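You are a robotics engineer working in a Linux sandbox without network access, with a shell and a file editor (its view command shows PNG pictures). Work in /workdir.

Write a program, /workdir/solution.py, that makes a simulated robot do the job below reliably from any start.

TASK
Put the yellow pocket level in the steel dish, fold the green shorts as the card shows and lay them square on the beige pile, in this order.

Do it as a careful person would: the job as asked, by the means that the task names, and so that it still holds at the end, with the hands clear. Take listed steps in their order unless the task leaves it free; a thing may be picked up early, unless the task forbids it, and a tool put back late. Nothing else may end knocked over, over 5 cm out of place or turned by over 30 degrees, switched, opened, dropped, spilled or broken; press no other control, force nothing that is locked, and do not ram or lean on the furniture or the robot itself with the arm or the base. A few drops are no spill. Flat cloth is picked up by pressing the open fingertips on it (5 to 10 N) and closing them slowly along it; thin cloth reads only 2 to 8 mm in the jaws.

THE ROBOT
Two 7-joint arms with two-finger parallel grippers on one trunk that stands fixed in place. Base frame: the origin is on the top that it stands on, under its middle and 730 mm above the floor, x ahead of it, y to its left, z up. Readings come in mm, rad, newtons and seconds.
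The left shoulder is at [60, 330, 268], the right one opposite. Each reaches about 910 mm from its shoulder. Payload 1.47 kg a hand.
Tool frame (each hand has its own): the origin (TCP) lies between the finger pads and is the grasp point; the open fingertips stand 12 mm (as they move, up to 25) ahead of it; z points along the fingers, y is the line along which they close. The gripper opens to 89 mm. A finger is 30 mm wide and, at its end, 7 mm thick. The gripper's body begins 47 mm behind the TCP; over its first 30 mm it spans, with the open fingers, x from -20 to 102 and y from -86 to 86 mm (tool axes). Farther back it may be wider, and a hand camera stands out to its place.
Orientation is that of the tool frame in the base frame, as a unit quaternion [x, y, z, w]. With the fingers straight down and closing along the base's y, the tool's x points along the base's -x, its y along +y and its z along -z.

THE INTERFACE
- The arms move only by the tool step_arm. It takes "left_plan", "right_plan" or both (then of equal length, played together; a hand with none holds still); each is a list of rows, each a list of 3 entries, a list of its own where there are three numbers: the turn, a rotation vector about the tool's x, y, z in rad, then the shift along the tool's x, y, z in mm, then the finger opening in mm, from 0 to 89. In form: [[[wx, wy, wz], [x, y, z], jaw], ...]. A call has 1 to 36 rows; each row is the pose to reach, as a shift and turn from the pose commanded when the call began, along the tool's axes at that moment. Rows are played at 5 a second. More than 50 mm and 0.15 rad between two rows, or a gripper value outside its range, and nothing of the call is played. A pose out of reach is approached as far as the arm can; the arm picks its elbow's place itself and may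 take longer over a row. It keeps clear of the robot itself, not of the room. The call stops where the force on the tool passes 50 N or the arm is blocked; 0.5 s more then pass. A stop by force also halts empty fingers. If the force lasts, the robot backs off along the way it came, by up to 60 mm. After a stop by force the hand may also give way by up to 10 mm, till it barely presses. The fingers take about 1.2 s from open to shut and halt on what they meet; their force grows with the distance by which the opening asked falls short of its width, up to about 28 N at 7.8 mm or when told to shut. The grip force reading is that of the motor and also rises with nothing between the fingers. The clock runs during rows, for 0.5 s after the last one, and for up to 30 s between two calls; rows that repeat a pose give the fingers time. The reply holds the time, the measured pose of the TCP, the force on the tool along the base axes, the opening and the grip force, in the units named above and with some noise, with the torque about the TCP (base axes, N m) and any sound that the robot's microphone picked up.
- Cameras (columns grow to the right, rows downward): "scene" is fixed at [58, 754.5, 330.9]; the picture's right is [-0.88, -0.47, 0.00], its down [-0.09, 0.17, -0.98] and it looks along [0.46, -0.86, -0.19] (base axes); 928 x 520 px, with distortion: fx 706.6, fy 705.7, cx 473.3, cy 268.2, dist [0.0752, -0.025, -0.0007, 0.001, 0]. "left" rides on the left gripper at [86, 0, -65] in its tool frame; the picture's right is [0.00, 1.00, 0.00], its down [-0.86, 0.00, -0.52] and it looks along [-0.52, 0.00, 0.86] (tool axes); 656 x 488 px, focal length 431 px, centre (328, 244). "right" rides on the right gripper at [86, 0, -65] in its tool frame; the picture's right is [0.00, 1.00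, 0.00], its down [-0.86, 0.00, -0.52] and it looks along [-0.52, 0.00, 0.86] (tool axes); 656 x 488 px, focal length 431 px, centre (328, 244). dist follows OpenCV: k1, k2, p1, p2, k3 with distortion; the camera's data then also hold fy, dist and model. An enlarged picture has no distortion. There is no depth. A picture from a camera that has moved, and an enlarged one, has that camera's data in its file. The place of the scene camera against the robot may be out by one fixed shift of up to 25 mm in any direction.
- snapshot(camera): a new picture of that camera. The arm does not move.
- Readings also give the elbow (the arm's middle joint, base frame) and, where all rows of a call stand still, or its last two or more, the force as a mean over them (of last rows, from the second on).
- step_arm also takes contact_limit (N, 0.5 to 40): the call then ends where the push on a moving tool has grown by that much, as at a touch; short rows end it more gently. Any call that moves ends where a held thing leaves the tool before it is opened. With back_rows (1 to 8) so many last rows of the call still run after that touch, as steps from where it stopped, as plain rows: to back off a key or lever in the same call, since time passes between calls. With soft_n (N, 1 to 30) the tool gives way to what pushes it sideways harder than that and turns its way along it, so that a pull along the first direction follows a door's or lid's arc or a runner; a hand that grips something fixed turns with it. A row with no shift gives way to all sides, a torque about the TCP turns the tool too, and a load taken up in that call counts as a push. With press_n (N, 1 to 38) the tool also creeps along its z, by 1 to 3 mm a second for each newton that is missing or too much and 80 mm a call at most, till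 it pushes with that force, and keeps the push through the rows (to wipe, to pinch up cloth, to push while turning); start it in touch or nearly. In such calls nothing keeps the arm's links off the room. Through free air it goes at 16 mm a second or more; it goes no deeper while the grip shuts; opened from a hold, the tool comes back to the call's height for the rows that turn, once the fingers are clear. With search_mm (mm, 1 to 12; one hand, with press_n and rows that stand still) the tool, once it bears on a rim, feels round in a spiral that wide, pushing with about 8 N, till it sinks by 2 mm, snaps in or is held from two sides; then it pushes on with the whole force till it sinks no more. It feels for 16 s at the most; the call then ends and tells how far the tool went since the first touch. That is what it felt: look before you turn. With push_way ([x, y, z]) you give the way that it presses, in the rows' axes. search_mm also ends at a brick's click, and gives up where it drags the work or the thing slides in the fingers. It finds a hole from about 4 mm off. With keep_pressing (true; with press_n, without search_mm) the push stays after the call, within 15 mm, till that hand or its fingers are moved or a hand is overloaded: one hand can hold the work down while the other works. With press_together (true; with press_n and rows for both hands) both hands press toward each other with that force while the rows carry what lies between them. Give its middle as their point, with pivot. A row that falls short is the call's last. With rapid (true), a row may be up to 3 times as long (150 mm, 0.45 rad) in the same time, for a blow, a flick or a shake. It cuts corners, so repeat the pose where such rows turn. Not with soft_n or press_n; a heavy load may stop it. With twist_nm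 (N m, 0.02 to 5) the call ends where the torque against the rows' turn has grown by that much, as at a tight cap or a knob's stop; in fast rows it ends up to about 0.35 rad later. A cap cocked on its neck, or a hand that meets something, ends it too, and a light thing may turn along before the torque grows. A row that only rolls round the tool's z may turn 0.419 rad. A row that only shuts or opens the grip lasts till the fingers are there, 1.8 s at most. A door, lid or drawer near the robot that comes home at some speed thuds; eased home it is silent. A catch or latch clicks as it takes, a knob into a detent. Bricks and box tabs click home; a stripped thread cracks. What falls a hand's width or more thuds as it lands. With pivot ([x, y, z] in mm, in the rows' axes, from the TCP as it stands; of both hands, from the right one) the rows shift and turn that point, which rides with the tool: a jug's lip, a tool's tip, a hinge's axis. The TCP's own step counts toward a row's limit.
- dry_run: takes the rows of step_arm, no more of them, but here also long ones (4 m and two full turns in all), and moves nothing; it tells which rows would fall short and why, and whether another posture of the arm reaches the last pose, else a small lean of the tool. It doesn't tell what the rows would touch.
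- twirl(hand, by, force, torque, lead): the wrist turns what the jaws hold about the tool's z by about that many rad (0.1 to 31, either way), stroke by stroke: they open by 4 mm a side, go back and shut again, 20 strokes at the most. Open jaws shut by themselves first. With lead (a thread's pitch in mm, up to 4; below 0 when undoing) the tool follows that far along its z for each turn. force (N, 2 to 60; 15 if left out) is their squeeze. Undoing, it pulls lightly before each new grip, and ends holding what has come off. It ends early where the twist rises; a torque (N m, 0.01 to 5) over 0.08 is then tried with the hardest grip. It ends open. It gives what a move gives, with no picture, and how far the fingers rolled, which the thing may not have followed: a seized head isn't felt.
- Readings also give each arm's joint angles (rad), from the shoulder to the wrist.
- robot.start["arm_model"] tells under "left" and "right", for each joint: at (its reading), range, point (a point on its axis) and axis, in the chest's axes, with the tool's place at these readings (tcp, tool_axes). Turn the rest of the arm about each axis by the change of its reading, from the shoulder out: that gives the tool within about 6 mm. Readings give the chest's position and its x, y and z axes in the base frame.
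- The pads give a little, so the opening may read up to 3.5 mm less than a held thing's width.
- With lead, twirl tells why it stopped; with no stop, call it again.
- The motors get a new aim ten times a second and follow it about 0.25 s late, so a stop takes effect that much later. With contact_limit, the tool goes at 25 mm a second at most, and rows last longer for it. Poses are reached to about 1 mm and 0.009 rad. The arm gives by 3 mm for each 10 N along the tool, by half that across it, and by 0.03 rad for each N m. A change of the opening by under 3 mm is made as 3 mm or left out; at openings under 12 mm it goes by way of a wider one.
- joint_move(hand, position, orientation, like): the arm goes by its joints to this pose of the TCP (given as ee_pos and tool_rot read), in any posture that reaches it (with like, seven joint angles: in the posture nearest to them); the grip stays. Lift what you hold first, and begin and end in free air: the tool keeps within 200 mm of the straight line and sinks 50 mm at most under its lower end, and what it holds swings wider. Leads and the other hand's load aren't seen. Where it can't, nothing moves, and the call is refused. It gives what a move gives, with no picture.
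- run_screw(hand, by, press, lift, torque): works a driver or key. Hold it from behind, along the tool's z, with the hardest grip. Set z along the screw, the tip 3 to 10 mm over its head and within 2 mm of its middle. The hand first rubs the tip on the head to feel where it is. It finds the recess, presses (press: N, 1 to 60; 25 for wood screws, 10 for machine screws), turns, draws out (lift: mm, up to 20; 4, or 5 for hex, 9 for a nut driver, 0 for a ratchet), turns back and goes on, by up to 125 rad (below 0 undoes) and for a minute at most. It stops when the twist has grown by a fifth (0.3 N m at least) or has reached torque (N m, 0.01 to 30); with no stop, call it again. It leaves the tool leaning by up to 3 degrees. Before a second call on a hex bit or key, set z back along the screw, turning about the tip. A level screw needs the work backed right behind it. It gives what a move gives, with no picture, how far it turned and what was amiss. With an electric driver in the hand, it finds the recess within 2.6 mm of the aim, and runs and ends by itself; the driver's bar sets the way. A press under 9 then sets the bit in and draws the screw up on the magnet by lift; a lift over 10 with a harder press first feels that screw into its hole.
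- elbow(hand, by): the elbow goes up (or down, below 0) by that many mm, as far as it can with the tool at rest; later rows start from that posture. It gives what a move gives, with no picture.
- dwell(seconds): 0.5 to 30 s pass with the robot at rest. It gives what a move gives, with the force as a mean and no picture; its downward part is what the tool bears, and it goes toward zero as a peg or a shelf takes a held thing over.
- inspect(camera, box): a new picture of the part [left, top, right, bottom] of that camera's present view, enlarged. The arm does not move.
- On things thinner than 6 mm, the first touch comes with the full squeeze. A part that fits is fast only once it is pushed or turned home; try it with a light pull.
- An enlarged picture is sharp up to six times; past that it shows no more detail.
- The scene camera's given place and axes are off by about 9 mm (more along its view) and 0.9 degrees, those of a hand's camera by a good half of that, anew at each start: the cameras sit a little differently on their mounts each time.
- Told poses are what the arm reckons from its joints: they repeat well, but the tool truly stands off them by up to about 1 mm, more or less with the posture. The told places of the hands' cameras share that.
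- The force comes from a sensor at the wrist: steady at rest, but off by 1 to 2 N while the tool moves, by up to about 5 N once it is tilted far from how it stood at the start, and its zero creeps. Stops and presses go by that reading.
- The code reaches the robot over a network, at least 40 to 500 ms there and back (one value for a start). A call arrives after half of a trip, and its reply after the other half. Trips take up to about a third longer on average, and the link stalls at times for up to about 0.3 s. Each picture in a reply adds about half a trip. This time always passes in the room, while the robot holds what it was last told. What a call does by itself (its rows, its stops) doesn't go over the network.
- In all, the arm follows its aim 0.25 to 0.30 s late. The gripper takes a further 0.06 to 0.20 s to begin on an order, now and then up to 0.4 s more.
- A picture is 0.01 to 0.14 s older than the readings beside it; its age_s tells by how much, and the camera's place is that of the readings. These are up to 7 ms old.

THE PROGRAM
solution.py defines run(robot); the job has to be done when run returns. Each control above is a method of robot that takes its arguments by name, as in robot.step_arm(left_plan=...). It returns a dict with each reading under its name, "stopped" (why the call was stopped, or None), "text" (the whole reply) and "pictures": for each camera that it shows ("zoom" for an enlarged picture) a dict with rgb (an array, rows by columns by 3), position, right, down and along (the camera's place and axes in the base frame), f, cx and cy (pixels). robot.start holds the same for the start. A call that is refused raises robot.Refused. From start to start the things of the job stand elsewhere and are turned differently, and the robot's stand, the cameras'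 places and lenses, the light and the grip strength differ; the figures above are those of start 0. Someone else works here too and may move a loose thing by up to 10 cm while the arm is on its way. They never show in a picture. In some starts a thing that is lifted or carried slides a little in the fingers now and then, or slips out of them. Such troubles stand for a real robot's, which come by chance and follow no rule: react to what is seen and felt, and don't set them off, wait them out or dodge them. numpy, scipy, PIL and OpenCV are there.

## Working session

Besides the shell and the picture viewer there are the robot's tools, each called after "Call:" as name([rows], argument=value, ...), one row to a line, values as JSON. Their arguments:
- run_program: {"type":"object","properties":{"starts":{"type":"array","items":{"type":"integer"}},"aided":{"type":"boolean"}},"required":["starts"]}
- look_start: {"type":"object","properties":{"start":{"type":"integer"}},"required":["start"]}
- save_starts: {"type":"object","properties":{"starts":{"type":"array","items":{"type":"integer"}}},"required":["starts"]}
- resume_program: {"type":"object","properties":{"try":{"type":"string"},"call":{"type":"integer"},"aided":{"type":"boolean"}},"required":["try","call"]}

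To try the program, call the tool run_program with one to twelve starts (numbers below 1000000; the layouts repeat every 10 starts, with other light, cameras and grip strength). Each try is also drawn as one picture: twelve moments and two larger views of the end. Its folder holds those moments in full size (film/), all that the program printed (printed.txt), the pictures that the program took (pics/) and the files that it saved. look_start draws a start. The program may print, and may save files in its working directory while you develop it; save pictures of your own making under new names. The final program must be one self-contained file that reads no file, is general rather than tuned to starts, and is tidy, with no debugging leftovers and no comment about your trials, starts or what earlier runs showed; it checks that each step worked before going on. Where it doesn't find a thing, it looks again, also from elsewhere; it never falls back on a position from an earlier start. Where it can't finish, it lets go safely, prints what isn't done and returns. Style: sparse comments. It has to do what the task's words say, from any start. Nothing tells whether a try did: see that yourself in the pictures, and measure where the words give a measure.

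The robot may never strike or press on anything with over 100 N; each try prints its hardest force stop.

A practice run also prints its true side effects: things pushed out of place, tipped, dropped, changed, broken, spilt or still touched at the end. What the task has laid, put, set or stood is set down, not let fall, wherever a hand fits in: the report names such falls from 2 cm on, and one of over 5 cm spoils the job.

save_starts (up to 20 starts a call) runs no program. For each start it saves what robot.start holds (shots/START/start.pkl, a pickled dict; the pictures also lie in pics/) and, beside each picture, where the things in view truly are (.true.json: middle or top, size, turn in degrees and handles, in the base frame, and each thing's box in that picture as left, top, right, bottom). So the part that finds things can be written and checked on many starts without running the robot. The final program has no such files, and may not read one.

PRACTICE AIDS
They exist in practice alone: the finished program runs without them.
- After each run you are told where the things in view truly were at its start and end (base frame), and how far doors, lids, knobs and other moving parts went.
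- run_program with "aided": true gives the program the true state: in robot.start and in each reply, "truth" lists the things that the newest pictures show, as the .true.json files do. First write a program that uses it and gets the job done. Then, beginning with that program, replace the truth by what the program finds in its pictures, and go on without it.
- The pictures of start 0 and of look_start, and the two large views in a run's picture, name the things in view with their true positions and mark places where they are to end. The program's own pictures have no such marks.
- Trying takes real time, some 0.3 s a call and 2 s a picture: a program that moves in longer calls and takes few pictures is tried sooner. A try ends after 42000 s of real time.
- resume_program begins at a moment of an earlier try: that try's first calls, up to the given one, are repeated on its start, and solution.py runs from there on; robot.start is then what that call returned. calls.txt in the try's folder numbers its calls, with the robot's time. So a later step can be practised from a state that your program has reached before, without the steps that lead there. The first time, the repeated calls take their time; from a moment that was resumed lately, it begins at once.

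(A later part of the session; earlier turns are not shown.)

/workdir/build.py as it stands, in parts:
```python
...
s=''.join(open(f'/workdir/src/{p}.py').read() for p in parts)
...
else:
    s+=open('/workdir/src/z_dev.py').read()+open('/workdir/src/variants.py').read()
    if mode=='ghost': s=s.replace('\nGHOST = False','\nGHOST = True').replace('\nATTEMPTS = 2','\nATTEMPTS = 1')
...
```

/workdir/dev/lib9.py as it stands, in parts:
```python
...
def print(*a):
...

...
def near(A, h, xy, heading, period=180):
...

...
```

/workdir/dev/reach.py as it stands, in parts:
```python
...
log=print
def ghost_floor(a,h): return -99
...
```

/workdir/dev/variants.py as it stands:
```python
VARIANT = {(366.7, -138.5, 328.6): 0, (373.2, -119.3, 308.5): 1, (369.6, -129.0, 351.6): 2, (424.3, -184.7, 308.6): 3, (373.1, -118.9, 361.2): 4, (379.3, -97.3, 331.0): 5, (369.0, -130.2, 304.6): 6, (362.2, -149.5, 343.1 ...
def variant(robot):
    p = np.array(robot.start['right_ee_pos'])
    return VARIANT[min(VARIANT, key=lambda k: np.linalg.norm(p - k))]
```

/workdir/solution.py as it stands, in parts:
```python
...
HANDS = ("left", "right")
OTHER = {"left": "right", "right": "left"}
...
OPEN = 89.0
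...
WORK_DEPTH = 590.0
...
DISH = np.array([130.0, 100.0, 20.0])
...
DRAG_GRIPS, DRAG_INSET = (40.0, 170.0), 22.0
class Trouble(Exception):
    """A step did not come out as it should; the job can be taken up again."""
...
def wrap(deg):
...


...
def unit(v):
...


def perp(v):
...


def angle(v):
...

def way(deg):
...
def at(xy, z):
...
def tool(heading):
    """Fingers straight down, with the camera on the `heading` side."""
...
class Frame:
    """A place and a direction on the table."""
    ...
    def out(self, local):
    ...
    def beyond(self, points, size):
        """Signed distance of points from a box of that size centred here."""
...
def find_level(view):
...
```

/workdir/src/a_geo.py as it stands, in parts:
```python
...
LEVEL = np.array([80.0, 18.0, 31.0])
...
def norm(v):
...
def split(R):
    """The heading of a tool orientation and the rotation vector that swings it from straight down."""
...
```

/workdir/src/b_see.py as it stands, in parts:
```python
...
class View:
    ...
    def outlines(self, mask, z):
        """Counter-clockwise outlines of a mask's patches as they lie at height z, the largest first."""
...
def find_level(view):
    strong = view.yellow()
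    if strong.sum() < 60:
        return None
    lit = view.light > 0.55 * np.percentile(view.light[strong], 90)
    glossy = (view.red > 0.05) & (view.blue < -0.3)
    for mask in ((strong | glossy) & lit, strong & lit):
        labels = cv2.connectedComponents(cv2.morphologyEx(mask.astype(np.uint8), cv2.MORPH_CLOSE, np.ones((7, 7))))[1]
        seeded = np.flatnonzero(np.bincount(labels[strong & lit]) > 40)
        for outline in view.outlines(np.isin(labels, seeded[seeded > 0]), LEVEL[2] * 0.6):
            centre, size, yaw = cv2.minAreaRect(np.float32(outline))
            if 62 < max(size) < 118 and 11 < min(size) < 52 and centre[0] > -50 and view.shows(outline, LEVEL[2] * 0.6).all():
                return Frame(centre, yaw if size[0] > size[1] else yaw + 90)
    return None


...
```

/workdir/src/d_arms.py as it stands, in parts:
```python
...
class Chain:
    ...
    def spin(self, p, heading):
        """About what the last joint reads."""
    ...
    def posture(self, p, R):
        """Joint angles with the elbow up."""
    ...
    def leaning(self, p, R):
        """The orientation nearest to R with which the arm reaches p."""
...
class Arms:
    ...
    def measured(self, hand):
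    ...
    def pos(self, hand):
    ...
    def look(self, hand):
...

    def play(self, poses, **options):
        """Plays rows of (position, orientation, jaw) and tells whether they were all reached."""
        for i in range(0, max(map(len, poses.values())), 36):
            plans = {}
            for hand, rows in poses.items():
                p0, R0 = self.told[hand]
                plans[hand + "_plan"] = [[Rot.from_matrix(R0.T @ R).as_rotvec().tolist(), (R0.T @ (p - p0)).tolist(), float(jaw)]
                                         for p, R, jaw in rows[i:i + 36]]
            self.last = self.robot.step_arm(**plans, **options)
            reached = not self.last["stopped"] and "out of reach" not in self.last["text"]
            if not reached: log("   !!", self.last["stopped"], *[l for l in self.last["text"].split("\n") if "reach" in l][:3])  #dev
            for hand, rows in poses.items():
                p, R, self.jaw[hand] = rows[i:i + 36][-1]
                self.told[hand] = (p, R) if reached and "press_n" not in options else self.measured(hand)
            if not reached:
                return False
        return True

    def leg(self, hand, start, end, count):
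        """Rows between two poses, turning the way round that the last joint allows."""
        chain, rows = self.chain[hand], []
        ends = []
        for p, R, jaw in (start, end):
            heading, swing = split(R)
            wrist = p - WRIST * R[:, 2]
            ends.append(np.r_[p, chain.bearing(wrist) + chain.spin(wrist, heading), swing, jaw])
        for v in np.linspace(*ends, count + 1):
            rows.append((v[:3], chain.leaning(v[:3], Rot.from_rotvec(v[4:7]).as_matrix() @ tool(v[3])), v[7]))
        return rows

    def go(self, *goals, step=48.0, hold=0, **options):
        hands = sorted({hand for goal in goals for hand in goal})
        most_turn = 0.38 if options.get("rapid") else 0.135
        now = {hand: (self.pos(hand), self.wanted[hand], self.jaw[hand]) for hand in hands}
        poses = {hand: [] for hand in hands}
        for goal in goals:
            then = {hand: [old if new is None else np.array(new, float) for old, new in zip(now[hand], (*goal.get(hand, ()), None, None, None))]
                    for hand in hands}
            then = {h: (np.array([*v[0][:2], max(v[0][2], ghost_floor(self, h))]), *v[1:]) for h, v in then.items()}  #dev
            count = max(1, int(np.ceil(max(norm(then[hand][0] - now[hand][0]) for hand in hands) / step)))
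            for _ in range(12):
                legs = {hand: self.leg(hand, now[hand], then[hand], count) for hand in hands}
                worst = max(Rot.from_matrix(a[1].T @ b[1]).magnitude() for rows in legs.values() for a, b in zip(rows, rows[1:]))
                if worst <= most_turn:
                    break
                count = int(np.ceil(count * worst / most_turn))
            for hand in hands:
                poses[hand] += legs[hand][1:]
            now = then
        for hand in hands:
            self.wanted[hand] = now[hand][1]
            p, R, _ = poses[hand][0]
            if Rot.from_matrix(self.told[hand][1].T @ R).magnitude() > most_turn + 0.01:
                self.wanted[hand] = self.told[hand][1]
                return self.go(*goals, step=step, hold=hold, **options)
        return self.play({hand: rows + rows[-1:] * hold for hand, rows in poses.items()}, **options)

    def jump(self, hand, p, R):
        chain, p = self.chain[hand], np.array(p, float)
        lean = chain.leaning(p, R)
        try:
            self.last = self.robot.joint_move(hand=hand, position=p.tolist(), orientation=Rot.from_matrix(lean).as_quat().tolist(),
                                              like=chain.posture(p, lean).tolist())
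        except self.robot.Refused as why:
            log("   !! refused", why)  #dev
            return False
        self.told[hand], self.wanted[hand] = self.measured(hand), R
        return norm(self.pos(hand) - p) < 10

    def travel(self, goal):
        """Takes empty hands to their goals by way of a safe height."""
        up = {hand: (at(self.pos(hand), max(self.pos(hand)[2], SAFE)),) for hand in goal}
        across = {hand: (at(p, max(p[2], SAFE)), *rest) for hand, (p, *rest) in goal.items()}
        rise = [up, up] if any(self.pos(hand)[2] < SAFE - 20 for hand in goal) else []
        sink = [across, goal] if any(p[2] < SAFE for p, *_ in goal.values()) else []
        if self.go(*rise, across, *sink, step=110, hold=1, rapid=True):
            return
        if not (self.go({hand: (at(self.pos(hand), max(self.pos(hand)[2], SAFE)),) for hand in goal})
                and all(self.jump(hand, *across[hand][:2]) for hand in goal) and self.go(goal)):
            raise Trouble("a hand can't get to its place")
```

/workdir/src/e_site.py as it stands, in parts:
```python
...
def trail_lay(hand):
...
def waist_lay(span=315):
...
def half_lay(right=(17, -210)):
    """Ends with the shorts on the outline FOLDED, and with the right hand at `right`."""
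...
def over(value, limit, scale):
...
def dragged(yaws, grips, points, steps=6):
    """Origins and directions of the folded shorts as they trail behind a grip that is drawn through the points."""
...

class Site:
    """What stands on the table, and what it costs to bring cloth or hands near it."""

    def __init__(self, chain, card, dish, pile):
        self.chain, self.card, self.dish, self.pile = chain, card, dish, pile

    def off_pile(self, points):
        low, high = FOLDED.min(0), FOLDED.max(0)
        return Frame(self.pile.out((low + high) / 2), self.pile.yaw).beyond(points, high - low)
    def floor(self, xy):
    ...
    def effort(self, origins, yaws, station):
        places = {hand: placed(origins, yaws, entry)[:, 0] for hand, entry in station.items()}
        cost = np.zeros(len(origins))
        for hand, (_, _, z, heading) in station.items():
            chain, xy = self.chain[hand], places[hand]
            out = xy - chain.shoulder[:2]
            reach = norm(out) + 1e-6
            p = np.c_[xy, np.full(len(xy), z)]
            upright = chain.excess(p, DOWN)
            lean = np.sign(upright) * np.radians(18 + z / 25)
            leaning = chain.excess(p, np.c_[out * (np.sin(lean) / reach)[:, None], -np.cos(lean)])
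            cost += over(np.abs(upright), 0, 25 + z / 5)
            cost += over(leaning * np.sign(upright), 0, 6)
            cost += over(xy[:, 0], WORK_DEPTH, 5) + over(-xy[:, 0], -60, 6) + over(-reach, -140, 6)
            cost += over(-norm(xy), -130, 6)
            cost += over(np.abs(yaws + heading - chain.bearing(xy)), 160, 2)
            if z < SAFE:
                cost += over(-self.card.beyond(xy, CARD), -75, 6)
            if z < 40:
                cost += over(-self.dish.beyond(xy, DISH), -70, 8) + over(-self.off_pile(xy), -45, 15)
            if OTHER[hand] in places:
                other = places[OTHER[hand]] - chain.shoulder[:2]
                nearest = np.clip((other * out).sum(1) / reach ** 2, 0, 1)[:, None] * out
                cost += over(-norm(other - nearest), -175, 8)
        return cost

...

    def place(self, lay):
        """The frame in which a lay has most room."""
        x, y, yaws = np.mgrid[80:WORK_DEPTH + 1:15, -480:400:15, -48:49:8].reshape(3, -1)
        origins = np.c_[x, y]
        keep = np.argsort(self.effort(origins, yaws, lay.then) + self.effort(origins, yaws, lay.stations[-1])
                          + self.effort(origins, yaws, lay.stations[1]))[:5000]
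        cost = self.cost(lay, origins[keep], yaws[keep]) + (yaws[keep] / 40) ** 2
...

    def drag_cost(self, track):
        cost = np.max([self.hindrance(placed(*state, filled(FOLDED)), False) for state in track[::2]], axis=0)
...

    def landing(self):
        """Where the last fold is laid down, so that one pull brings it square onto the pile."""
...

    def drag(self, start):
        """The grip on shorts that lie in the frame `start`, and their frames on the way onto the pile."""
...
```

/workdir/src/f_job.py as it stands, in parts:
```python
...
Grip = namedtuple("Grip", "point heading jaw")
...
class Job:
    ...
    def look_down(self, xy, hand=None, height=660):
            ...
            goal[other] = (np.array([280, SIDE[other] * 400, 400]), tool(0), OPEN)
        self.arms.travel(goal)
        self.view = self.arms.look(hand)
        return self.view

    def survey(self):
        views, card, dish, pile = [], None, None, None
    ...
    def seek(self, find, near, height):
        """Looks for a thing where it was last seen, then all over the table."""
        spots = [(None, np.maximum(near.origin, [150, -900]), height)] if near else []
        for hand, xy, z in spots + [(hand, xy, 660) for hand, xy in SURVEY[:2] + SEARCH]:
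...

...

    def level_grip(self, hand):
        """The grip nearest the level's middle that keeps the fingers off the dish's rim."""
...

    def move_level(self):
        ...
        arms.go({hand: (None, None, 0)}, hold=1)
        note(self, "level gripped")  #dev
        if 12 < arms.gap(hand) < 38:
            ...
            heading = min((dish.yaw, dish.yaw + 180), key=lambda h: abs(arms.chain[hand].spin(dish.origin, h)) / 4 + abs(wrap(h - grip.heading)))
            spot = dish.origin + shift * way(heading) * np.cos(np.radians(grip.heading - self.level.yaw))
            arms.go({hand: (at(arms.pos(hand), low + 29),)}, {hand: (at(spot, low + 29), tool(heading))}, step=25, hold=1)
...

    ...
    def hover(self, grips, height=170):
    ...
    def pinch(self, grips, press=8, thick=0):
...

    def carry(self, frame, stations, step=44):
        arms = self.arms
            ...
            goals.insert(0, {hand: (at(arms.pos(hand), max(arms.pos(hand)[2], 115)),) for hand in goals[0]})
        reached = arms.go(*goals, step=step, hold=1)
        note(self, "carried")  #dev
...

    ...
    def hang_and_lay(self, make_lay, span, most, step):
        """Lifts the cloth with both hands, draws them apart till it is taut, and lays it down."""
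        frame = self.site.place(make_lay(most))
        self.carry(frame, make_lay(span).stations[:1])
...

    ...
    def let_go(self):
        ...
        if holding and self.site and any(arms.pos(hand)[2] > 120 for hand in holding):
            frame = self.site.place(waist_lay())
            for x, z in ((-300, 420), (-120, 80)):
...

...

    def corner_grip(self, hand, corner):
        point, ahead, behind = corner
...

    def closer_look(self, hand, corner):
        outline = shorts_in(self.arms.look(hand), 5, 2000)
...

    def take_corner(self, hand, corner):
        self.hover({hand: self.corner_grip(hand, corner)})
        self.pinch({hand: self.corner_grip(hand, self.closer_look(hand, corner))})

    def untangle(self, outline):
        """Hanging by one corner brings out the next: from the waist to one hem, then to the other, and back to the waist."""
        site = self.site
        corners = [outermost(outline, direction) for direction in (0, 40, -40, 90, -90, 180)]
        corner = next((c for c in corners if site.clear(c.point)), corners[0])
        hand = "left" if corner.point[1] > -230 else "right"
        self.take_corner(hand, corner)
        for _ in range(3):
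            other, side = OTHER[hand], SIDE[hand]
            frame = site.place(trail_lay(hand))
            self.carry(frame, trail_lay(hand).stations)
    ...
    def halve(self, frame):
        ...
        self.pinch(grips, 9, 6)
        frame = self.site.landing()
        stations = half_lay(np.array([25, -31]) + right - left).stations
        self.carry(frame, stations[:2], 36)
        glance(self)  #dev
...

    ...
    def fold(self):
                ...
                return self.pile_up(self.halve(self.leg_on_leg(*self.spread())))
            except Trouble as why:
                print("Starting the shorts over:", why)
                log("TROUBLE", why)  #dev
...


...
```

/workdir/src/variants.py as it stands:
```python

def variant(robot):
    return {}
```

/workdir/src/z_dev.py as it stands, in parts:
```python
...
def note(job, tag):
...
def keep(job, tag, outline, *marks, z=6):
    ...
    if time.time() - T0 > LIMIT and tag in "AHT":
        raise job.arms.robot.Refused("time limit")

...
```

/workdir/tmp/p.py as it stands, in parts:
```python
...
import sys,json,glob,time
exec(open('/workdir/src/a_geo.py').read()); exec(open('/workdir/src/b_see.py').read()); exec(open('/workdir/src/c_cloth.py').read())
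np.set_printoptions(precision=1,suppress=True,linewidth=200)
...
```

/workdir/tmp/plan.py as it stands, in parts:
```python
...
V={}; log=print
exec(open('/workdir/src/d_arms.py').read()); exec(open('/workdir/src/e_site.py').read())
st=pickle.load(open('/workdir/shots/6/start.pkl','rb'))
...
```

```bash
cd /workdir; cat > tmp/ed.py <<'E'
def sub(f,a,b):
    f='/workdir/src/'+f; s=open(f).read(); assert s.count(a)==1,(f,s.count(a),a); open(f,'w').write(s.replace(a,b))
def block(f,start,end,new):
    f='/workdir/src/'+f; s=open(f).read(); assert s.count(start)==1,(f,start); i=s.index(start); j=s.index(end,i+1) if end else len(s); open(f,'w').write(s[:i]+new+s[j:])
E
python3 - <<'E'
exec(open('/workdir/tmp/ed.py').read())
sub('b_see.py','''        seeded = np.flatnonzero(np.bincount(labels[strong & lit]) > 40)
        for outline in view.outlines(np.isin(labels, seeded[seeded > 0]), LEVEL[2] * 0.6):''','''        seeded = np.flatnonzero(np.bincount(labels[strong & lit & (view.red < 0.22)]) > 40)
        for outline in view.outlines(np.isin(labels, seeded[seeded > 0]), LEVEL[2] * 0.6):''')
block('d_arms.py','    def play(self','    def leg(self','''    def plans(self, poses):
        plans = {}
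        for hand, rows in poses.items():
            p0, R0 = self.told[hand]
            plans[hand + "_plan"] = [[Rot.from_matrix(R0.T @ R).as_rotvec().tolist(), (R0.T @ (p - p0)).tolist(), float(jaw)] for p, R, jaw in rows]
        return plans

    def play(self, poses, **options):
        """Plays rows of (position, orientation, jaw) and tells whether they were all reached."""
        for i in range(0, max(map(len, poses.values())), 36):
            part = {hand: rows[i:i + 36] for hand, rows in poses.items()}
            self.last = self.robot.step_arm(**self.plans(part), **options)
            reached = not self.last["stopped"] and "out of reach" not in self.last["text"]
            if not reached: log("   !!", self.last["stopped"], *[l for l in self.last["text"].split("\\n") if "reach" in l][:3])  #dev
            for hand, rows in part.items():
                p, R, self.jaw[hand] = rows[-1]
                self.told[hand] = (p, R) if reached and "press_n" not in options else self.measured(hand)
            if not reached:
                return False
        return True

''')
block('d_arms.py','    def go(self','    def jump(self','''    def route(self, goals, step, most_turn):
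        """The rows that lead through the goals, and the orientations asked for at the end."""
        hands = sorted({hand for goal in goals for hand in goal})
        now = {}
        for hand in hands:
            p, R = self.told[hand]
            astray = Rot.from_matrix(R.T @ self.chain[hand].leaning(p, self.wanted[hand])).magnitude() > 0.012
            now[hand] = (p, R if astray else self.wanted[hand], self.jaw[hand])
        poses, asked = {hand: [] for hand in hands}, {hand: self.wanted[hand] for hand in hands}
        for goal in goals:
            then = {hand: [old if new is None else np.array(new, float)
                           for old, new in zip((now[hand][0], asked[hand], now[hand][2]), (*goal.get(hand, ()), None, None, None))] for hand in hands}
            then = {h: (np.array([*v[0][:2], max(v[0][2], ghost_floor(self, h))]), *v[1:]) for h, v in then.items()}  #dev
            count = max(1, int(np.ceil(max(norm(then[hand][0] - now[hand][0]) for hand in hands) / step)))
            for _ in range(12):
                legs = {hand: self.leg(hand, now[hand], then[hand], count) for hand in hands}
                worst = max(Rot.from_matrix(a[1].T @ b[1]).magnitude() for rows in legs.values() for a, b in zip(rows, rows[1:]))
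                if worst <= most_turn:
                    break
                count = int(np.ceil(count * worst / most_turn))
            for hand in hands:
                poses[hand] += legs[hand][1:]
            now, asked = then, {hand: then[hand][1] for hand in hands}
        for hand in hands:
            p, R = self.told[hand]
            swing = Rot.from_matrix(R.T @ poses[hand][0][1]).as_rotvec()
            steps = int(norm(swing) // (most_turn + 0.013))
            for other in hands if steps else ():
                first = [R @ Rot.from_rotvec(swing * k / (steps + 1)).as_matrix() if other == hand else self.told[other][1] for k in range(1, steps + 1)]
                poses[other][:0] = [(self.told[other][0], turn, self.jaw[other]) for turn in first]
        return poses, asked

    def go(self, *goals, step=48.0, hold=0, **options):
        poses, asked = self.route(goals, step, 0.38 if options.get("rapid") else 0.135)
        self.wanted.update(asked)
        return self.play({hand: rows + rows[-1:] * hold for hand, rows in poses.items()}, **options)

    def reaches(self, *goals):
        poses = self.route(goals, 130, 0.5)[0]
        try:
            text = self.robot.dry_run(**self.plans({hand: rows[:36] for hand, rows in poses.items()}))["text"]
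        except self.robot.Refused:
            return True
        if "short" in text: log("   ??", text.replace("\\n", " / ")[:330])  #dev
        return "short" not in text

    def ready_for(self, goal):
        """Whether the hands can go on to a goal, if need be after a change of posture."""
        if self.reaches(goal):
            return True
        for hand in goal:
            self.jump(hand, self.pos(hand), self.wanted[hand])
        return self.reaches(goal)

''')
E
sed -n '/def route/,/def go/p' src/d_arms.py | head -5
```

```text
    def route(self, goals, step, most_turn):
        """The rows that lead through the goals, and the orientations asked for at the end."""
        hands = sorted({hand for goal in goals for hand in goal})
        now = {}
        for hand in hands:
```

```bash
cd /workdir; python3 - <<'E'
exec(open('/workdir/tmp/ed.py').read())
block('d_arms.py','    def route(self','    def go(self','''    def route(self, goals, step, most_turn):
        """The rows that lead through the goals, and the orientations asked for at the end."""
        hands = sorted({hand for goal in goals for hand in goal})
        asked = {hand: (self.pos(hand), self.wanted[hand], self.jaw[hand]) for hand in hands}
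        now, poses = {}, {hand: [] for hand in hands}
        for hand, (p, R, jaw) in asked.items():
            astray = Rot.from_matrix(self.told[hand][1].T @ self.chain[hand].leaning(p, R)).magnitude() > 0.012
            now[hand] = (p, self.told[hand][1] if astray else R, jaw)
        for goal in goals:
            asked = {hand: [old if new is None else np.array(new, float) for old, new in zip(asked[hand], (*goal.get(hand, ()), None, None, None))]
                     for hand in hands}
            asked = {h: (np.array([*v[0][:2], max(v[0][2], ghost_floor(self, h))]), *v[1:]) for h, v in asked.items()}  #dev
            count = max(1, int(np.ceil(max(norm(asked[hand][0] - now[hand][0]) for hand in hands) / step)))
            for _ in range(12):
                legs = {hand: self.leg(hand, now[hand], asked[hand], count) for hand in hands}
                worst = max(Rot.from_matrix(a[1].T @ b[1]).magnitude() for rows in legs.values() for a, b in zip(rows, rows[1:]))
                if worst <= most_turn:
                    break
                count = min(int(np.ceil(count * worst / most_turn)), 100)
            for hand in hands:
                poses[hand] += legs[hand][1:]
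            now = asked
        return poses, {hand: asked[hand][1] for hand in hands}

''')
sub('d_arms.py','''        if self.go(*rise, across, *sink, step=110, hold=1, rapid=True):
            return
''','''        if self.go(*rise, across, *sink, step=110, hold=1, rapid=True):
            log("   q", *[(h[0], np.degrees(self.last[h + "_joint angles"]).round().astype(int).tolist()) for h in goal if self.pos(h)[2] != 400])  #dev
            return
''')
# site
sub('e_site.py','''            cost += over(-norm(xy), -130, 6)
''','''            cost += over(-norm(xy), -130, 6) + over(-norm(xy - self.chain[OTHER[hand]].shoulder[:2]), -235, 10)
''')
block('e_site.py','    def place(self','    def drag_cost','''    def places(self, lay, count=6):
        """Frames in which a lay has room, the best first."""
        x, y, yaws = np.mgrid[80:WORK_DEPTH + 1:15, -480:400:15, -48:49:8].reshape(3, -1)
        origins = np.c_[x, y]
        keep = np.argsort(sum(self.effort(origins, yaws, station) for station in (lay.then, lay.stations[1], lay.stations[-1])))[:5000]
        origins, yaws = origins[keep], yaws[keep]
        cost = self.cost(lay, origins, yaws) + (yaws / 40) ** 2
        for _ in range(count):
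            best = np.argmin(cost)
            log("   place", origins[best], yaws[best], "cost %.1f" % cost.min())  #dev
            yield Frame(origins[best], yaws[best])
            cost[(norm(origins - origins[best]) < 35) & (np.abs(yaws - yaws[best]) < 12)] = np.inf

''')
J='f_job.py'
sub(J,'''spots = [(None, np.maximum(near.origin, [150, -900]), height)]''','''spots = [(None, np.maximum(near.origin, [260, -900]), height)]''')
block(J,'    def level_grip(self','        note(self, "level gripped")','''    def level_grip(self, heading):
        """The grip nearest the level's middle that keeps the fingers off the dish's rim."""
        heading = min((self.level.yaw, self.level.yaw + 180), key=lambda h: abs(wrap(h - heading)))
        best = None
        for shift in (0, 12, -12, 24, -24):
            for jaw in (48, 32):
                pads = [(shift + x, side * (jaw / 2 + y)) for x in (-15, 0, 15) for y in (0, 7) for side in (1, -1)]
                room = min(np.abs(self.site.dish.beyond(self.level.out(pads), DISH)).min(), 14) + 0.1 * (jaw - abs(shift))
                if best is None or room > best[0]:
                    best = room, Grip(self.level.out([shift, 0]), heading, jaw)
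        return best[1]

    def over_level(self):
        """Brings a hand over the level from where it can go down on it."""
        chains, level = self.arms.chain, self.level
        for hand in sorted(HANDS, key=lambda h: max(norm(f.origin - chains[h].shoulder[:2]) for f in (level, self.site.dish))):
            for heading in sorted((level.yaw, level.yaw + 180), key=lambda h: abs(chains[hand].spin(level.origin, h))):
                grip = self.level_grip(heading)
                try:
                    self.hover({hand: grip._replace(jaw=OPEN)}, 130)
                    return hand, grip
                except Trouble:
                    continue
        raise Trouble("no hand reaches the level")

    def move_level(self):
        arms, dish = self.arms, self.site.dish
        for _ in range(4):
            hand, grip = self.over_level()
            seen, before = find_level(arms.look(hand)), self.level
            if not seen:
                return
            self.level = seen
            if norm(seen.origin - before.origin) < 20:
                break
        grip = self.level_grip(grip.heading)
        shift = (grip.point - self.level.origin) @ way(grip.heading)
        if not arms.go({hand: (at(grip.point, 64), tool(grip.heading), grip.jaw)}, hold=1):
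            return
        arms.go({hand: (at(grip.point, 29),)}, contact_limit=6)
        arms.go({hand: (None, None, 0)}, hold=1)
''')
sub(J,'''spot = dish.origin + shift * way(heading) * np.cos(np.radians(grip.heading - self.level.yaw))''','''spot = dish.origin + shift * way(heading)''')
sub(J,'''        self.arms.travel(goal)

    def touch''','''        self.arms.travel(goal)
        if not self.arms.ready_for({hand: (at(grip.point, self.site.floor(grip.point) + 28),) for hand, grip in grips.items()}):
            raise Trouble("the hands can't get down to their grips")

    def touch''')
block(J,'    def carry(self','        reached = arms.go(','''    def goals(self, frame, stations):
        arms = self.arms
        goals = [{hand: (at(frame.out(s[:2]), s[2]), tool(frame.yaw + s[3])) for hand, s in station.items()} for station in stations]
        if any(arms.pos(hand)[2] < 100 < goal[0][2] for hand, goal in goals[0].items()):
            goals.insert(0, {hand: (at(arms.pos(hand), max(arms.pos(hand)[2], 115)),) for hand in goals[0]})
        return goals

    def room_for(self, lay, frames=None):
        """The best frame in which the arms can carry out a lay."""
        tried = []
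        for frame in frames or self.site.places(lay):
            if self.arms.reaches(*self.goals(frame, lay.stations)):
                return frame
            tried.append(frame)
        return tried[0]

    def carry(self, frame, stations, step=44):
        arms, goals = self.arms, self.goals(frame, stations)
''')
sub(J,'frame = self.site.place(make_lay(most))','frame = self.room_for(make_lay(most))')
sub(J,'frame = self.site.place(waist_lay())','frame = next(self.site.places(waist_lay()))')
sub(J,'frame = site.place(trail_lay(hand))','frame = self.room_for(trail_lay(hand))')
block(J,'    def corner_grip(self','    def closer_look','''    def corner_grips(self, hand, corner):
        point, ahead, behind = corner
        if abs(ahead @ behind) < 0.6:
            ways = [Grip(point + 22 * edge + 18 * side * perp(edge), angle(edge) + flip, 54) for flip in (0, 180) for edge, side in ((ahead, 1), (behind, -1))]
        else:
            inward = unit(perp(ahead) - perp(behind) + ahead + behind)
            ways = [Grip(point + 27 * inward, angle(inward) + flip, 46) for flip in (0, 180)]
        return sorted(ways, key=lambda grip: abs(self.arms.chain[hand].spin(grip.point, grip.heading)))

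''')
block(J,'    def take_corner','    def untangle','''    def take_corner(self, hand, corner):
        for grip in self.corner_grips(hand, corner):
            try:
                self.hover({hand: grip})
            except Trouble:
                continue
            grips = self.corner_grips(hand, self.closer_look(hand, corner))
            return self.pinch({hand: min(grips, key=lambda g: abs(wrap(g.heading - grip.heading)))})
        raise Trouble("no hand reaches the corner")

''')
sub(J,'''            except Trouble as why:
                print("Starting''','''            except (Trouble, self.arms.robot.Refused) as why:
                print("Starting''')
sub(J,'''        frame = self.site.landing()
        stations = half_lay(np.array([25, -31]) + right - left).stations
''','''        lay = half_lay(np.array([25, -31]) + right - left)
        frame, stations = self.room_for(lay, self.site.landings()), lay.stations
''')
block('e_site.py','    def landing(self','    def drag(self','''    def landings(self):
        """Frames in which to lay the last fold down, so that one pull brings it square onto the pile; the best first."""
        rng, count = np.random.default_rng(0), 3000
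        grips = np.c_[rng.uniform(*DRAG_GRIPS, count), np.full(count, -DRAG_INSET)]
        points = [self.pile.out(grips)]
        lengths = rng.uniform(140, 300, count)
        for _ in range(2):
            pulls = np.radians(self.pile.yaw + rng.uniform(60, 150, count))
            points.append(points[-1] - lengths[:, None] * np.c_[np.cos(pulls), np.sin(pulls)])
        track = dragged(np.full(count, self.pile.yaw), grips, points)
        return ranked(*track[-1], self.drag_cost(track) + self.cost(half_lay(), *track[-1]) + lengths / 100)

''')
block('e_site.py','    def places(self','    def drag_cost','''    def places(self, lay):
        """Frames in which a lay has room, the best first."""
        x, y, yaws = np.mgrid[80:WORK_DEPTH + 1:15, -480:400:15, -48:49:8].reshape(3, -1)
        origins = np.c_[x, y]
        keep = np.argsort(sum(self.effort(origins, yaws, station) for station in (lay.then, lay.stations[1], lay.stations[-1])))[:5000]
        return ranked(origins[keep], yaws[keep], self.cost(lay, origins[keep], yaws[keep]) + (yaws[keep] / 40) ** 2)

''')
sub('e_site.py','''class Site:''','''def ranked(origins, yaws, cost, count=6):
    """The cheapest frames that differ from each other."""
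    for _ in range(count):
        best = np.argmin(cost)
        log("   place", origins[best], "%.0f" % yaws[best], "cost %.1f" % cost.min())  #dev
        yield Frame(origins[best], yaws[best])
        cost = np.where((norm(origins - origins[best]) < 35) & (np.abs(yaws - yaws[best]) < 12), np.inf, cost)


class Site:''')
sub('z_dev.py','''        raise job.arms.robot.Refused("time limit")''','''        raise SystemExit("time limit")''')
E
python3 build.py ghost; grep -n "corner_grip\b" solution.py; grep -B3 -A3 "robot's body" runs/020_start22/log.txt | cut -c1-200
```

```text
ok 1373
   carried t=164.9 real=481 | l [135, 30, 380] g0.0 F[-0.1, 0.3, 0.1] | r [555, -28, 319] g0.0 F[0.3, 0.3, 0.0]
   carried t=166.1 real=484 | l [128, 31, 379] g0.0 F[-0.4, 0.3, 0.2] | r [562, -29, 319] g0.0 F[0.0, 0.3, -0.1]
   carried t=167.4 real=487 | l [122, 32, 379] g0.0 F[-0.4, 0.2, 0.0] | r [568, -30, 319] g0.0 F[0.2, 0.0, 0.0]
   !! None left hand out of reach, approached as far as the arm can: row 6 (row 6: the arm would meet the robot's body; short by 21.0 mm and 0.0 rad)
   carried t=170.2 real=494 | l [98, -145, 347] g0.0 F[-0.5, 0.2, 0.1] | r [540, -228, 264] g0.0 F[0.2, 0.4, -0.2]
   carried t=174.9 real=504 | l [144, 181, 126] g0.0 F[-0.9, 0.1, 0.4] | r [588, 118, 125] g0.0 F[0.1, 0.3, -0.1]
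== k06D t=181.6 real=520 area 117899
```

```bash
cd /workdir; python3 - <<'E'
exec(open('/workdir/tmp/ed.py').read())
block('f_job.py','    def corner_grips(self','    def closer_look','''    def corner_grips(self, hand, corner):
        """Grips on a corner, the handiest first."""
        point, ahead, behind = corner
        if abs(ahead @ behind) < 0.6:
            grips = [Grip(point + 22 * edge + 18 * side * perp(edge), angle(edge), 54) for edge, side in ((ahead, 1), (behind, -1))]
        else:
            inward = unit(perp(ahead) - perp(behind) + ahead + behind)
            grips = [Grip(point + 27 * inward, angle(inward) + flip, 46) for flip in (0, 180)]
        return sorted(grips, key=lambda grip: abs(self.arms.chain[hand].spin(grip.point, grip.heading)))

''')
sub('z_dev.py','raise SystemExit("time limit")','raise Trouble("time limit")')
E
python3 build.py ghost
```

```text
ok 1374
```

Call:
run_program(starts=[20,21,22,23,24,25,26,27,28,29], aided=true)

```text
start 20: the program ran to its end; ended at 203 s after 124 calls; force stops 0; side effects: none; picture: runs/022_start20/film.png
truly, at the start (base frame, mm): yellow pocket level middle [279.0, -401.0, 16.0], turned 145.0 degrees; steel dish top [407.0, -601.0, 4.0], turned -113.0 degrees; green work shorts middle [326.0, -117.0, 27.0], its own corners (two of the hem, then the upper outer ends) [[300.0, -87.0, 1.0], [252.0, -182.0, 1.0], [446.0, -187.0, 2.0], [377.0, -58.0, 1.0]], the middle of its top edge [436.0, -36.0, 1.0], 24% lying open; folding card middle [612.0, 145.0, 130.0], turned -95.0 degrees; folded beige shorts middle [345.0, 255.0, 24.0], turned -95.0 degrees; folded beige shorts middle [325.0, 249.0, 8.0], turned -97.0 degrees
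truly, at the end (base frame, mm): yellow pocket level middle [409.0, -612.0, 20.0], turned 155.0 degrees; steel dish top [407.0, -601.0, 4.0], turned -113.0 degrees; green work shorts middle [326.0, -117.0, 27.0], its own corners (two of the hem, then the upper outer ends) [[300.0, -87.0, 1.0], [252.0, -182.0, 1.0], [446.0, -187.0, 2.0], [377.0, -58.0, 1.0]], the middle of its top edge [436.0, -36.0, 1.0], 24% lying open; steel dish middle [407.0, -601.0, 10.0], turned -113.0 degrees; folded beige shorts middle [345.0, 255.0, 24.0], turned -95.0 degrees; folded beige shorts middle [325.0, 249.0, 8.0], turned -97.0 degrees

start 21: the program ran to its end; ended at 240 s after 119 calls; force stops 0; side effects: yellow pocket level was let fall 3 cm into its place; picture: runs/022_start21/film.png
truly, at the start (base frame, mm): yellow pocket level middle [373.0, -72.0, 16.0], turned -42.0 degrees; green work shorts middle [303.0, 218.0, 27.0], its own corners (two of the hem, then the upper outer ends) [[271.0, 243.0, 1.0], [242.0, 140.0, 1.0], [433.0, 172.0, 2.0], [341.0, 286.0, 1.0]], the middle of its top edge [395.0, 318.0, 1.0], 24% lying open; steel dish middle [140.0, -160.0, 10.0], turned -80.0 degrees; folding card middle [542.0, 535.0, 130.0], turned -85.0 degrees
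truly, at the end (base frame, mm): yellow pocket level middle [159.0, -168.0, 20.0], turned 3.0 degrees; steel dish top [140.0, -160.0, 4.0], turned -80.0 degrees; green work shorts middle [303.0, 218.0, 27.0], its own corners (two of the hem, then the upper outer ends) [[271.0, 243.0, 1.0], [242.0, 140.0, 1.0], [433.0, 172.0, 2.0], [341.0, 286.0, 1.0]], the middle of its top edge [395.0, 318.0, 1.0], 24% lying open; steel dish middle [140.0, -160.0, 10.0], turned -80.0 degrees; folding card middle [542.0, 535.0, 130.0], turned -85.0 degrees; folded beige shorts middle [227.0, 604.0, 24.0], turned -95.0 degrees; folded beige shorts middle [207.0, 599.0, 8.0], turned -98.0 degrees

start 22: the program ran to its end; ended at 234 s after 121 calls; force stops 0; side effects: none; picture: runs/022_start22/film.png
truly, at the start (base frame, mm): yellow pocket level middle [344.0, -123.0, 16.0], turned -94.0 degrees; steel dish top [266.0, -310.0, 4.0], turned -64.0 degrees; green work shorts middle [338.0, 153.0, 27.0], its own corners (two of the hem, then the upper outer ends) [[308.0, 180.0, 1.0], [273.0, 79.0, 1.0], [465.0, 99.0, 2.0], [381.0, 219.0, 1.0]], the middle of its top edge [436.0, 248.0, 1.0], 24% lying open; steel dish middle [266.0, -310.0, 10.0], turned -64.0 degrees; folding card middle [626.0, 422.0, 130.0], turned -94.0 degrees; folded beige shorts middle [326.0, 499.0, 24.0], turned -104.0 degrees; folded beige shorts middle [313.0, 501.0, 8.0], turned -107.0 degrees
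truly, at the end (base frame, mm): yellow pocket level middle [273.0, -321.0, 20.0], turned -155.0 degrees; steel dish top [266.0, -310.0, 4.0], turned -64.0 degrees; green work shorts middle [338.0, 153.0, 27.0], its own corners (two of the hem, then the upper outer ends) [[308.0, 180.0, 1.0], [273.0, 79.0, 1.0], [465.0, 99.0, 2.0], [381.0, 219.0, 1.0]], the middle of its top edge [436.0, 248.0, 1.0], 24% lying open; steel dish middle [266.0, -310.0, 10.0], turned -64.0 degrees; folded beige shorts middle [326.0, 499.0, 24.0], turned -104.0 degrees; folded beige shorts middle [313.0, 501.0, 8.0], turned -107.0 degrees

start 23: the program ran to its end; ended at 220 s after 119 calls; force stops 0; side effects: none; picture: runs/022_start23/film.png
truly, at the start (base frame, mm): yellow pocket level middle [227.0, -83.0, 16.0], turned 154.0 degrees; steel dish top [318.0, -234.0, 4.0], turned -178.0 degrees; green work shorts middle [294.0, 156.0, 27.0], its own corners (two of the hem, then the upper outer ends) [[269.0, 187.0, 1.0], [220.0, 92.0, 1.0], [413.0, 85.0, 2.0], [346.0, 215.0, 1.0]], the middle of its top edge [405.0, 236.0, 1.0], 24% lying open; steel dish middle [318.0, -234.0, 10.0], turned -178.0 degrees
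truly, at the end (base frame, mm): yellow pocket level middle [326.0, -242.0, 20.0], turned 90.0 degrees; steel dish top [318.0, -234.0, 4.0], turned -178.0 degrees; green work shorts middle [294.0, 156.0, 27.0], its own corners (two of the hem, then the upper outer ends) [[269.0, 187.0, 1.0], [220.0, 92.0, 1.0], [413.0, 85.0, 2.0], [346.0, 215.0, 1.0]], the middle of its top edge [405.0, 236.0, 1.0], 24% lying open; steel dish middle [318.0, -234.0, 10.0], turned -178.0 degrees; folded beige shorts middle [355.0, 509.0, 24.0], turned -98.0 degrees; folded beige shorts middle [337.0, 506.0, 8.0], turned -100.0 degrees

start 24: the program ran to its end; ended at 231 s after 119 calls; force stops 0; side effects: none; picture: runs/022_start24/film.png
truly, at the start (base frame, mm): yellow pocket level middle [241.0, -124.0, 16.0], turned 55.0 degrees; steel dish top [386.0, -208.0, 4.0], turned -106.0 degrees; green work shorts middle [293.0, 217.0, 27.0], its own corners (two of the hem, then the upper outer ends) [[263.0, 243.0, 1.0], [228.0, 143.0, 1.0], [420.0, 162.0, 2.0], [336.0, 282.0, 1.0]], the middle of its top edge [391.0, 311.0, 1.0], 24% lying open; steel dish middle [386.0, -208.0, 10.0], turned -106.0 degrees; folding card middle [561.0, 528.0, 130.0], turned -87.0 degrees
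truly, at the end (base frame, mm): yellow pocket level middle [390.0, -214.0, 20.0], turned -15.0 degrees; steel dish top [386.0, -208.0, 4.0], turned -106.0 degrees; green work shorts middle [293.0, 217.0, 27.0], its own corners (two of the hem, then the upper outer ends) [[263.0, 243.0, 1.0], [228.0, 143.0, 1.0], [420.0, 162.0, 2.0], [336.0, 282.0, 1.0]], the middle of its top edge [391.0, 311.0, 1.0], 24% lying open; steel dish middle [386.0, -208.0, 10.0], turned -106.0 degrees; folding card middle [561.0, 528.0, 130.0], turned -87.0 degrees; folded beige shorts middle [202.0, 597.0, 24.0], turned -67.0 degrees; folded beige shorts middle [181.0, 593.0, 8.0], turned -70.0 degrees

start 25: the program ran to its end; ended at 212 s after 119 calls; force stops 0; side effects: none; picture: runs/022_start25/film.png
truly, at the start (base frame, mm): yellow pocket level middle [417.0, -161.0, 16.0], turned 72.0 degrees; steel dish top [186.0, -99.0, 4.0], turned 114.0 degrees; green work shorts middle [339.0, 148.0, 27.0], its own corners (two of the hem, then the upper outer ends) [[314.0, 179.0, 1.0], [264.0, 85.0, 1.0], [458.0, 76.0, 2.0], [392.0, 206.0, 1.0]], the middle of its top edge [451.0, 227.0, 1.0], 24% lying open; steel dish middle [186.0, -99.0, 10.0], turned 114.0 degrees; folding card middle [645.0, 479.0, 130.0], turned -91.0 degrees
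truly, at the end (base frame, mm): yellow pocket level middle [199.0, -114.0, 20.0], turned 25.0 degrees; steel dish top [186.0, -99.0, 4.0], turned 114.0 degrees; green work shorts middle [339.0, 148.0, 27.0], its own corners (two of the hem, then the upper outer ends) [[314.0, 179.0, 1.0], [264.0, 85.0, 1.0], [458.0, 76.0, 2.0], [392.0, 206.0, 1.0]], the middle of its top edge [451.0, 227.0, 1.0], 24% lying open; steel dish middle [186.0, -99.0, 10.0], turned 114.0 degrees; folded beige shorts middle [355.0, 545.0, 24.0], turned -73.0 degrees; folded beige shorts middle [338.0, 538.0, 8.0], turned -75.0 degrees

start 26: the program ran to its end; ended at 216 s after 119 calls; force stops 0; side effects: none; picture: runs/022_start26/film.png
truly, at the start (base frame, mm): yellow pocket level middle [276.0, -66.0, 16.0], turned -144.0 degrees; steel dish top [323.0, -267.0, 4.0], turned -109.0 degrees; green work shorts middle [302.0, 158.0, 27.0], its own corners (two of the hem, then the upper outer ends) [[271.0, 183.0, 1.0], [240.0, 81.0, 1.0], [432.0, 109.0, 2.0], [342.0, 224.0, 1.0]], the middle of its top edge [396.0, 256.0, 1.0], 24% lying open; steel dish middle [323.0, -267.0, 10.0], turned -109.0 degrees; folding card middle [570.0, 542.0, 130.0], turned -92.0 degrees
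truly, at the end (base frame, mm): yellow pocket level middle [327.0, -277.0, 20.0], turned 160.0 degrees; steel dish top [323.0, -267.0, 4.0], turned -109.0 degrees; green work shorts middle [302.0, 158.0, 27.0], its own corners (two of the hem, then the upper outer ends) [[271.0, 183.0, 1.0], [240.0, 81.0, 1.0], [432.0, 109.0, 2.0], [342.0, 224.0, 1.0]], the middle of its top edge [396.0, 256.0, 1.0], 24% lying open; steel dish middle [323.0, -267.0, 10.0], turned -109.0 degrees; folded beige shorts middle [182.0, 597.0, 24.0], turned -98.0 degrees; folding card middle [570.0, 542.0, 130.0], turned -92.0 degrees

start 27: the program ran to its end; ended at 211 s after 123 calls; force stops 0; side effects: none; picture: runs/022_start27/film.png
truly, at the start (base frame, mm): yellow pocket level middle [198.0, -185.0, 16.0], turned -168.0 degrees; steel dish top [330.0, -230.0, 4.0], turned -153.0 degrees; green work shorts middle [361.0, 179.0, 27.0], its own corners (two of the hem, then the upper outer ends) [[331.0, 205.0, 1.0], [298.0, 104.0, 1.0], [490.0, 127.0, 2.0], [403.0, 245.0, 1.0]], the middle of its top edge [457.0, 275.0, 1.0], 24% lying open; steel dish middle [330.0, -230.0, 10.0], turned -153.0 degrees
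truly, at the end (base frame, mm): yellow pocket level middle [344.0, -243.0, 20.0], turned 115.0 degrees; steel dish top [330.0, -230.0, 4.0], turned -153.0 degrees; green work shorts middle [361.0, 179.0, 27.0], its own corners (two of the hem, then the upper outer ends) [[331.0, 205.0, 1.0], [298.0, 104.0, 1.0], [490.0, 127.0, 2.0], [403.0, 245.0, 1.0]], the middle of its top edge [457.0, 275.0, 1.0], 24% lying open; steel dish middle [330.0, -230.0, 10.0], turned -153.0 degrees; folded beige shorts middle [310.0, 507.0, 24.0], turned -94.0 degrees; folded beige shorts middle [289.0, 500.0, 8.0], turned -97.0 degrees

start 28: the program ran to its end; ended at 103 s after 59 calls; force stops 0; side effects: none; picture: runs/022_start28/film.png
truly, at the start (base frame, mm): yellow pocket level middle [147.0, -170.0, 16.0], turned -135.0 degrees; steel dish top [400.0, -306.0, 4.0], turned -91.0 degrees; green work shorts middle [338.0, -16.0, 27.0], its own corners (two of the hem, then the upper outer ends) [[306.0, 8.0, 1.0], [281.0, -96.0, 1.0], [470.0, -57.0, 2.0], [374.0, 53.0, 1.0]], the middle of its top edge [426.0, 88.0, 1.0], 24% lying open; steel dish middle [400.0, -306.0, 10.0], turned -91.0 degrees; folding card middle [620.0, 200.0, 130.0], turned -90.0 degrees; folded beige shorts middle [369.0, 318.0, 24.0], turned -90.0 degrees
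truly, at the end (base frame, mm): yellow pocket level middle [411.0, -312.0, 20.0], turned 180.0 degrees; green work shorts middle [338.0, -16.0, 27.0], its own corners (two of the hem, then the upper outer ends) [[306.0, 8.0, 1.0], [281.0, -96.0, 1.0], [470.0, -57.0, 2.0], [374.0, 53.0, 1.0]], the middle of its top edge [426.0, 88.0, 1.0], 24% lying open; steel dish middle [400.0, -306.0, 10.0], turned -91.0 degrees
Starting the shorts over: a hand can't get to its place
Not done: the shorts are not folded neatly on the pile

start 29: the program ran to its end; ended at 232 s after 136 calls; force stops 0; side effects: none; picture: runs/022_start29/film.png
truly, at the start (base frame, mm): yellow pocket level middle [61.0, -172.0, 16.0], turned 145.0 degrees; steel dish top [313.0, -265.0, 4.0], turned -80.0 degrees; green work shorts middle [316.0, 119.0, 27.0], its own corners (two of the hem, then the upper outer ends) [[280.0, 135.0, 1.0], [277.0, 29.0, 1.0], [454.0, 106.0, 2.0], [337.0, 194.0, 1.0]], the middle of its top edge [381.0, 239.0, 1.0], 24% lying open; steel dish middle [313.0, -265.0, 10.0], turned -80.0 degrees
truly, at the end (base frame, mm): yellow pocket level middle [318.0, -275.0, 20.0], turned -170.0 degrees; steel dish top [313.0, -265.0, 4.0], turned -80.0 degrees; green work shorts middle [316.0, 119.0, 27.0], its own corners (two of the hem, then the upper outer ends) [[280.0, 135.0, 1.0], [277.0, 29.0, 1.0], [454.0, 106.0, 2.0], [337.0, 194.0, 1.0]], the middle of its top edge [381.0, 239.0, 1.0], 24% lying open; steel dish middle [313.0, -265.0, 10.0], turned -80.0 degrees; folded beige shorts middle [306.0, 510.0, 24.0], turned -81.0 degrees; folded beige shorts middle [291.0, 500.0, 8.0], turned -83.0 degrees
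```

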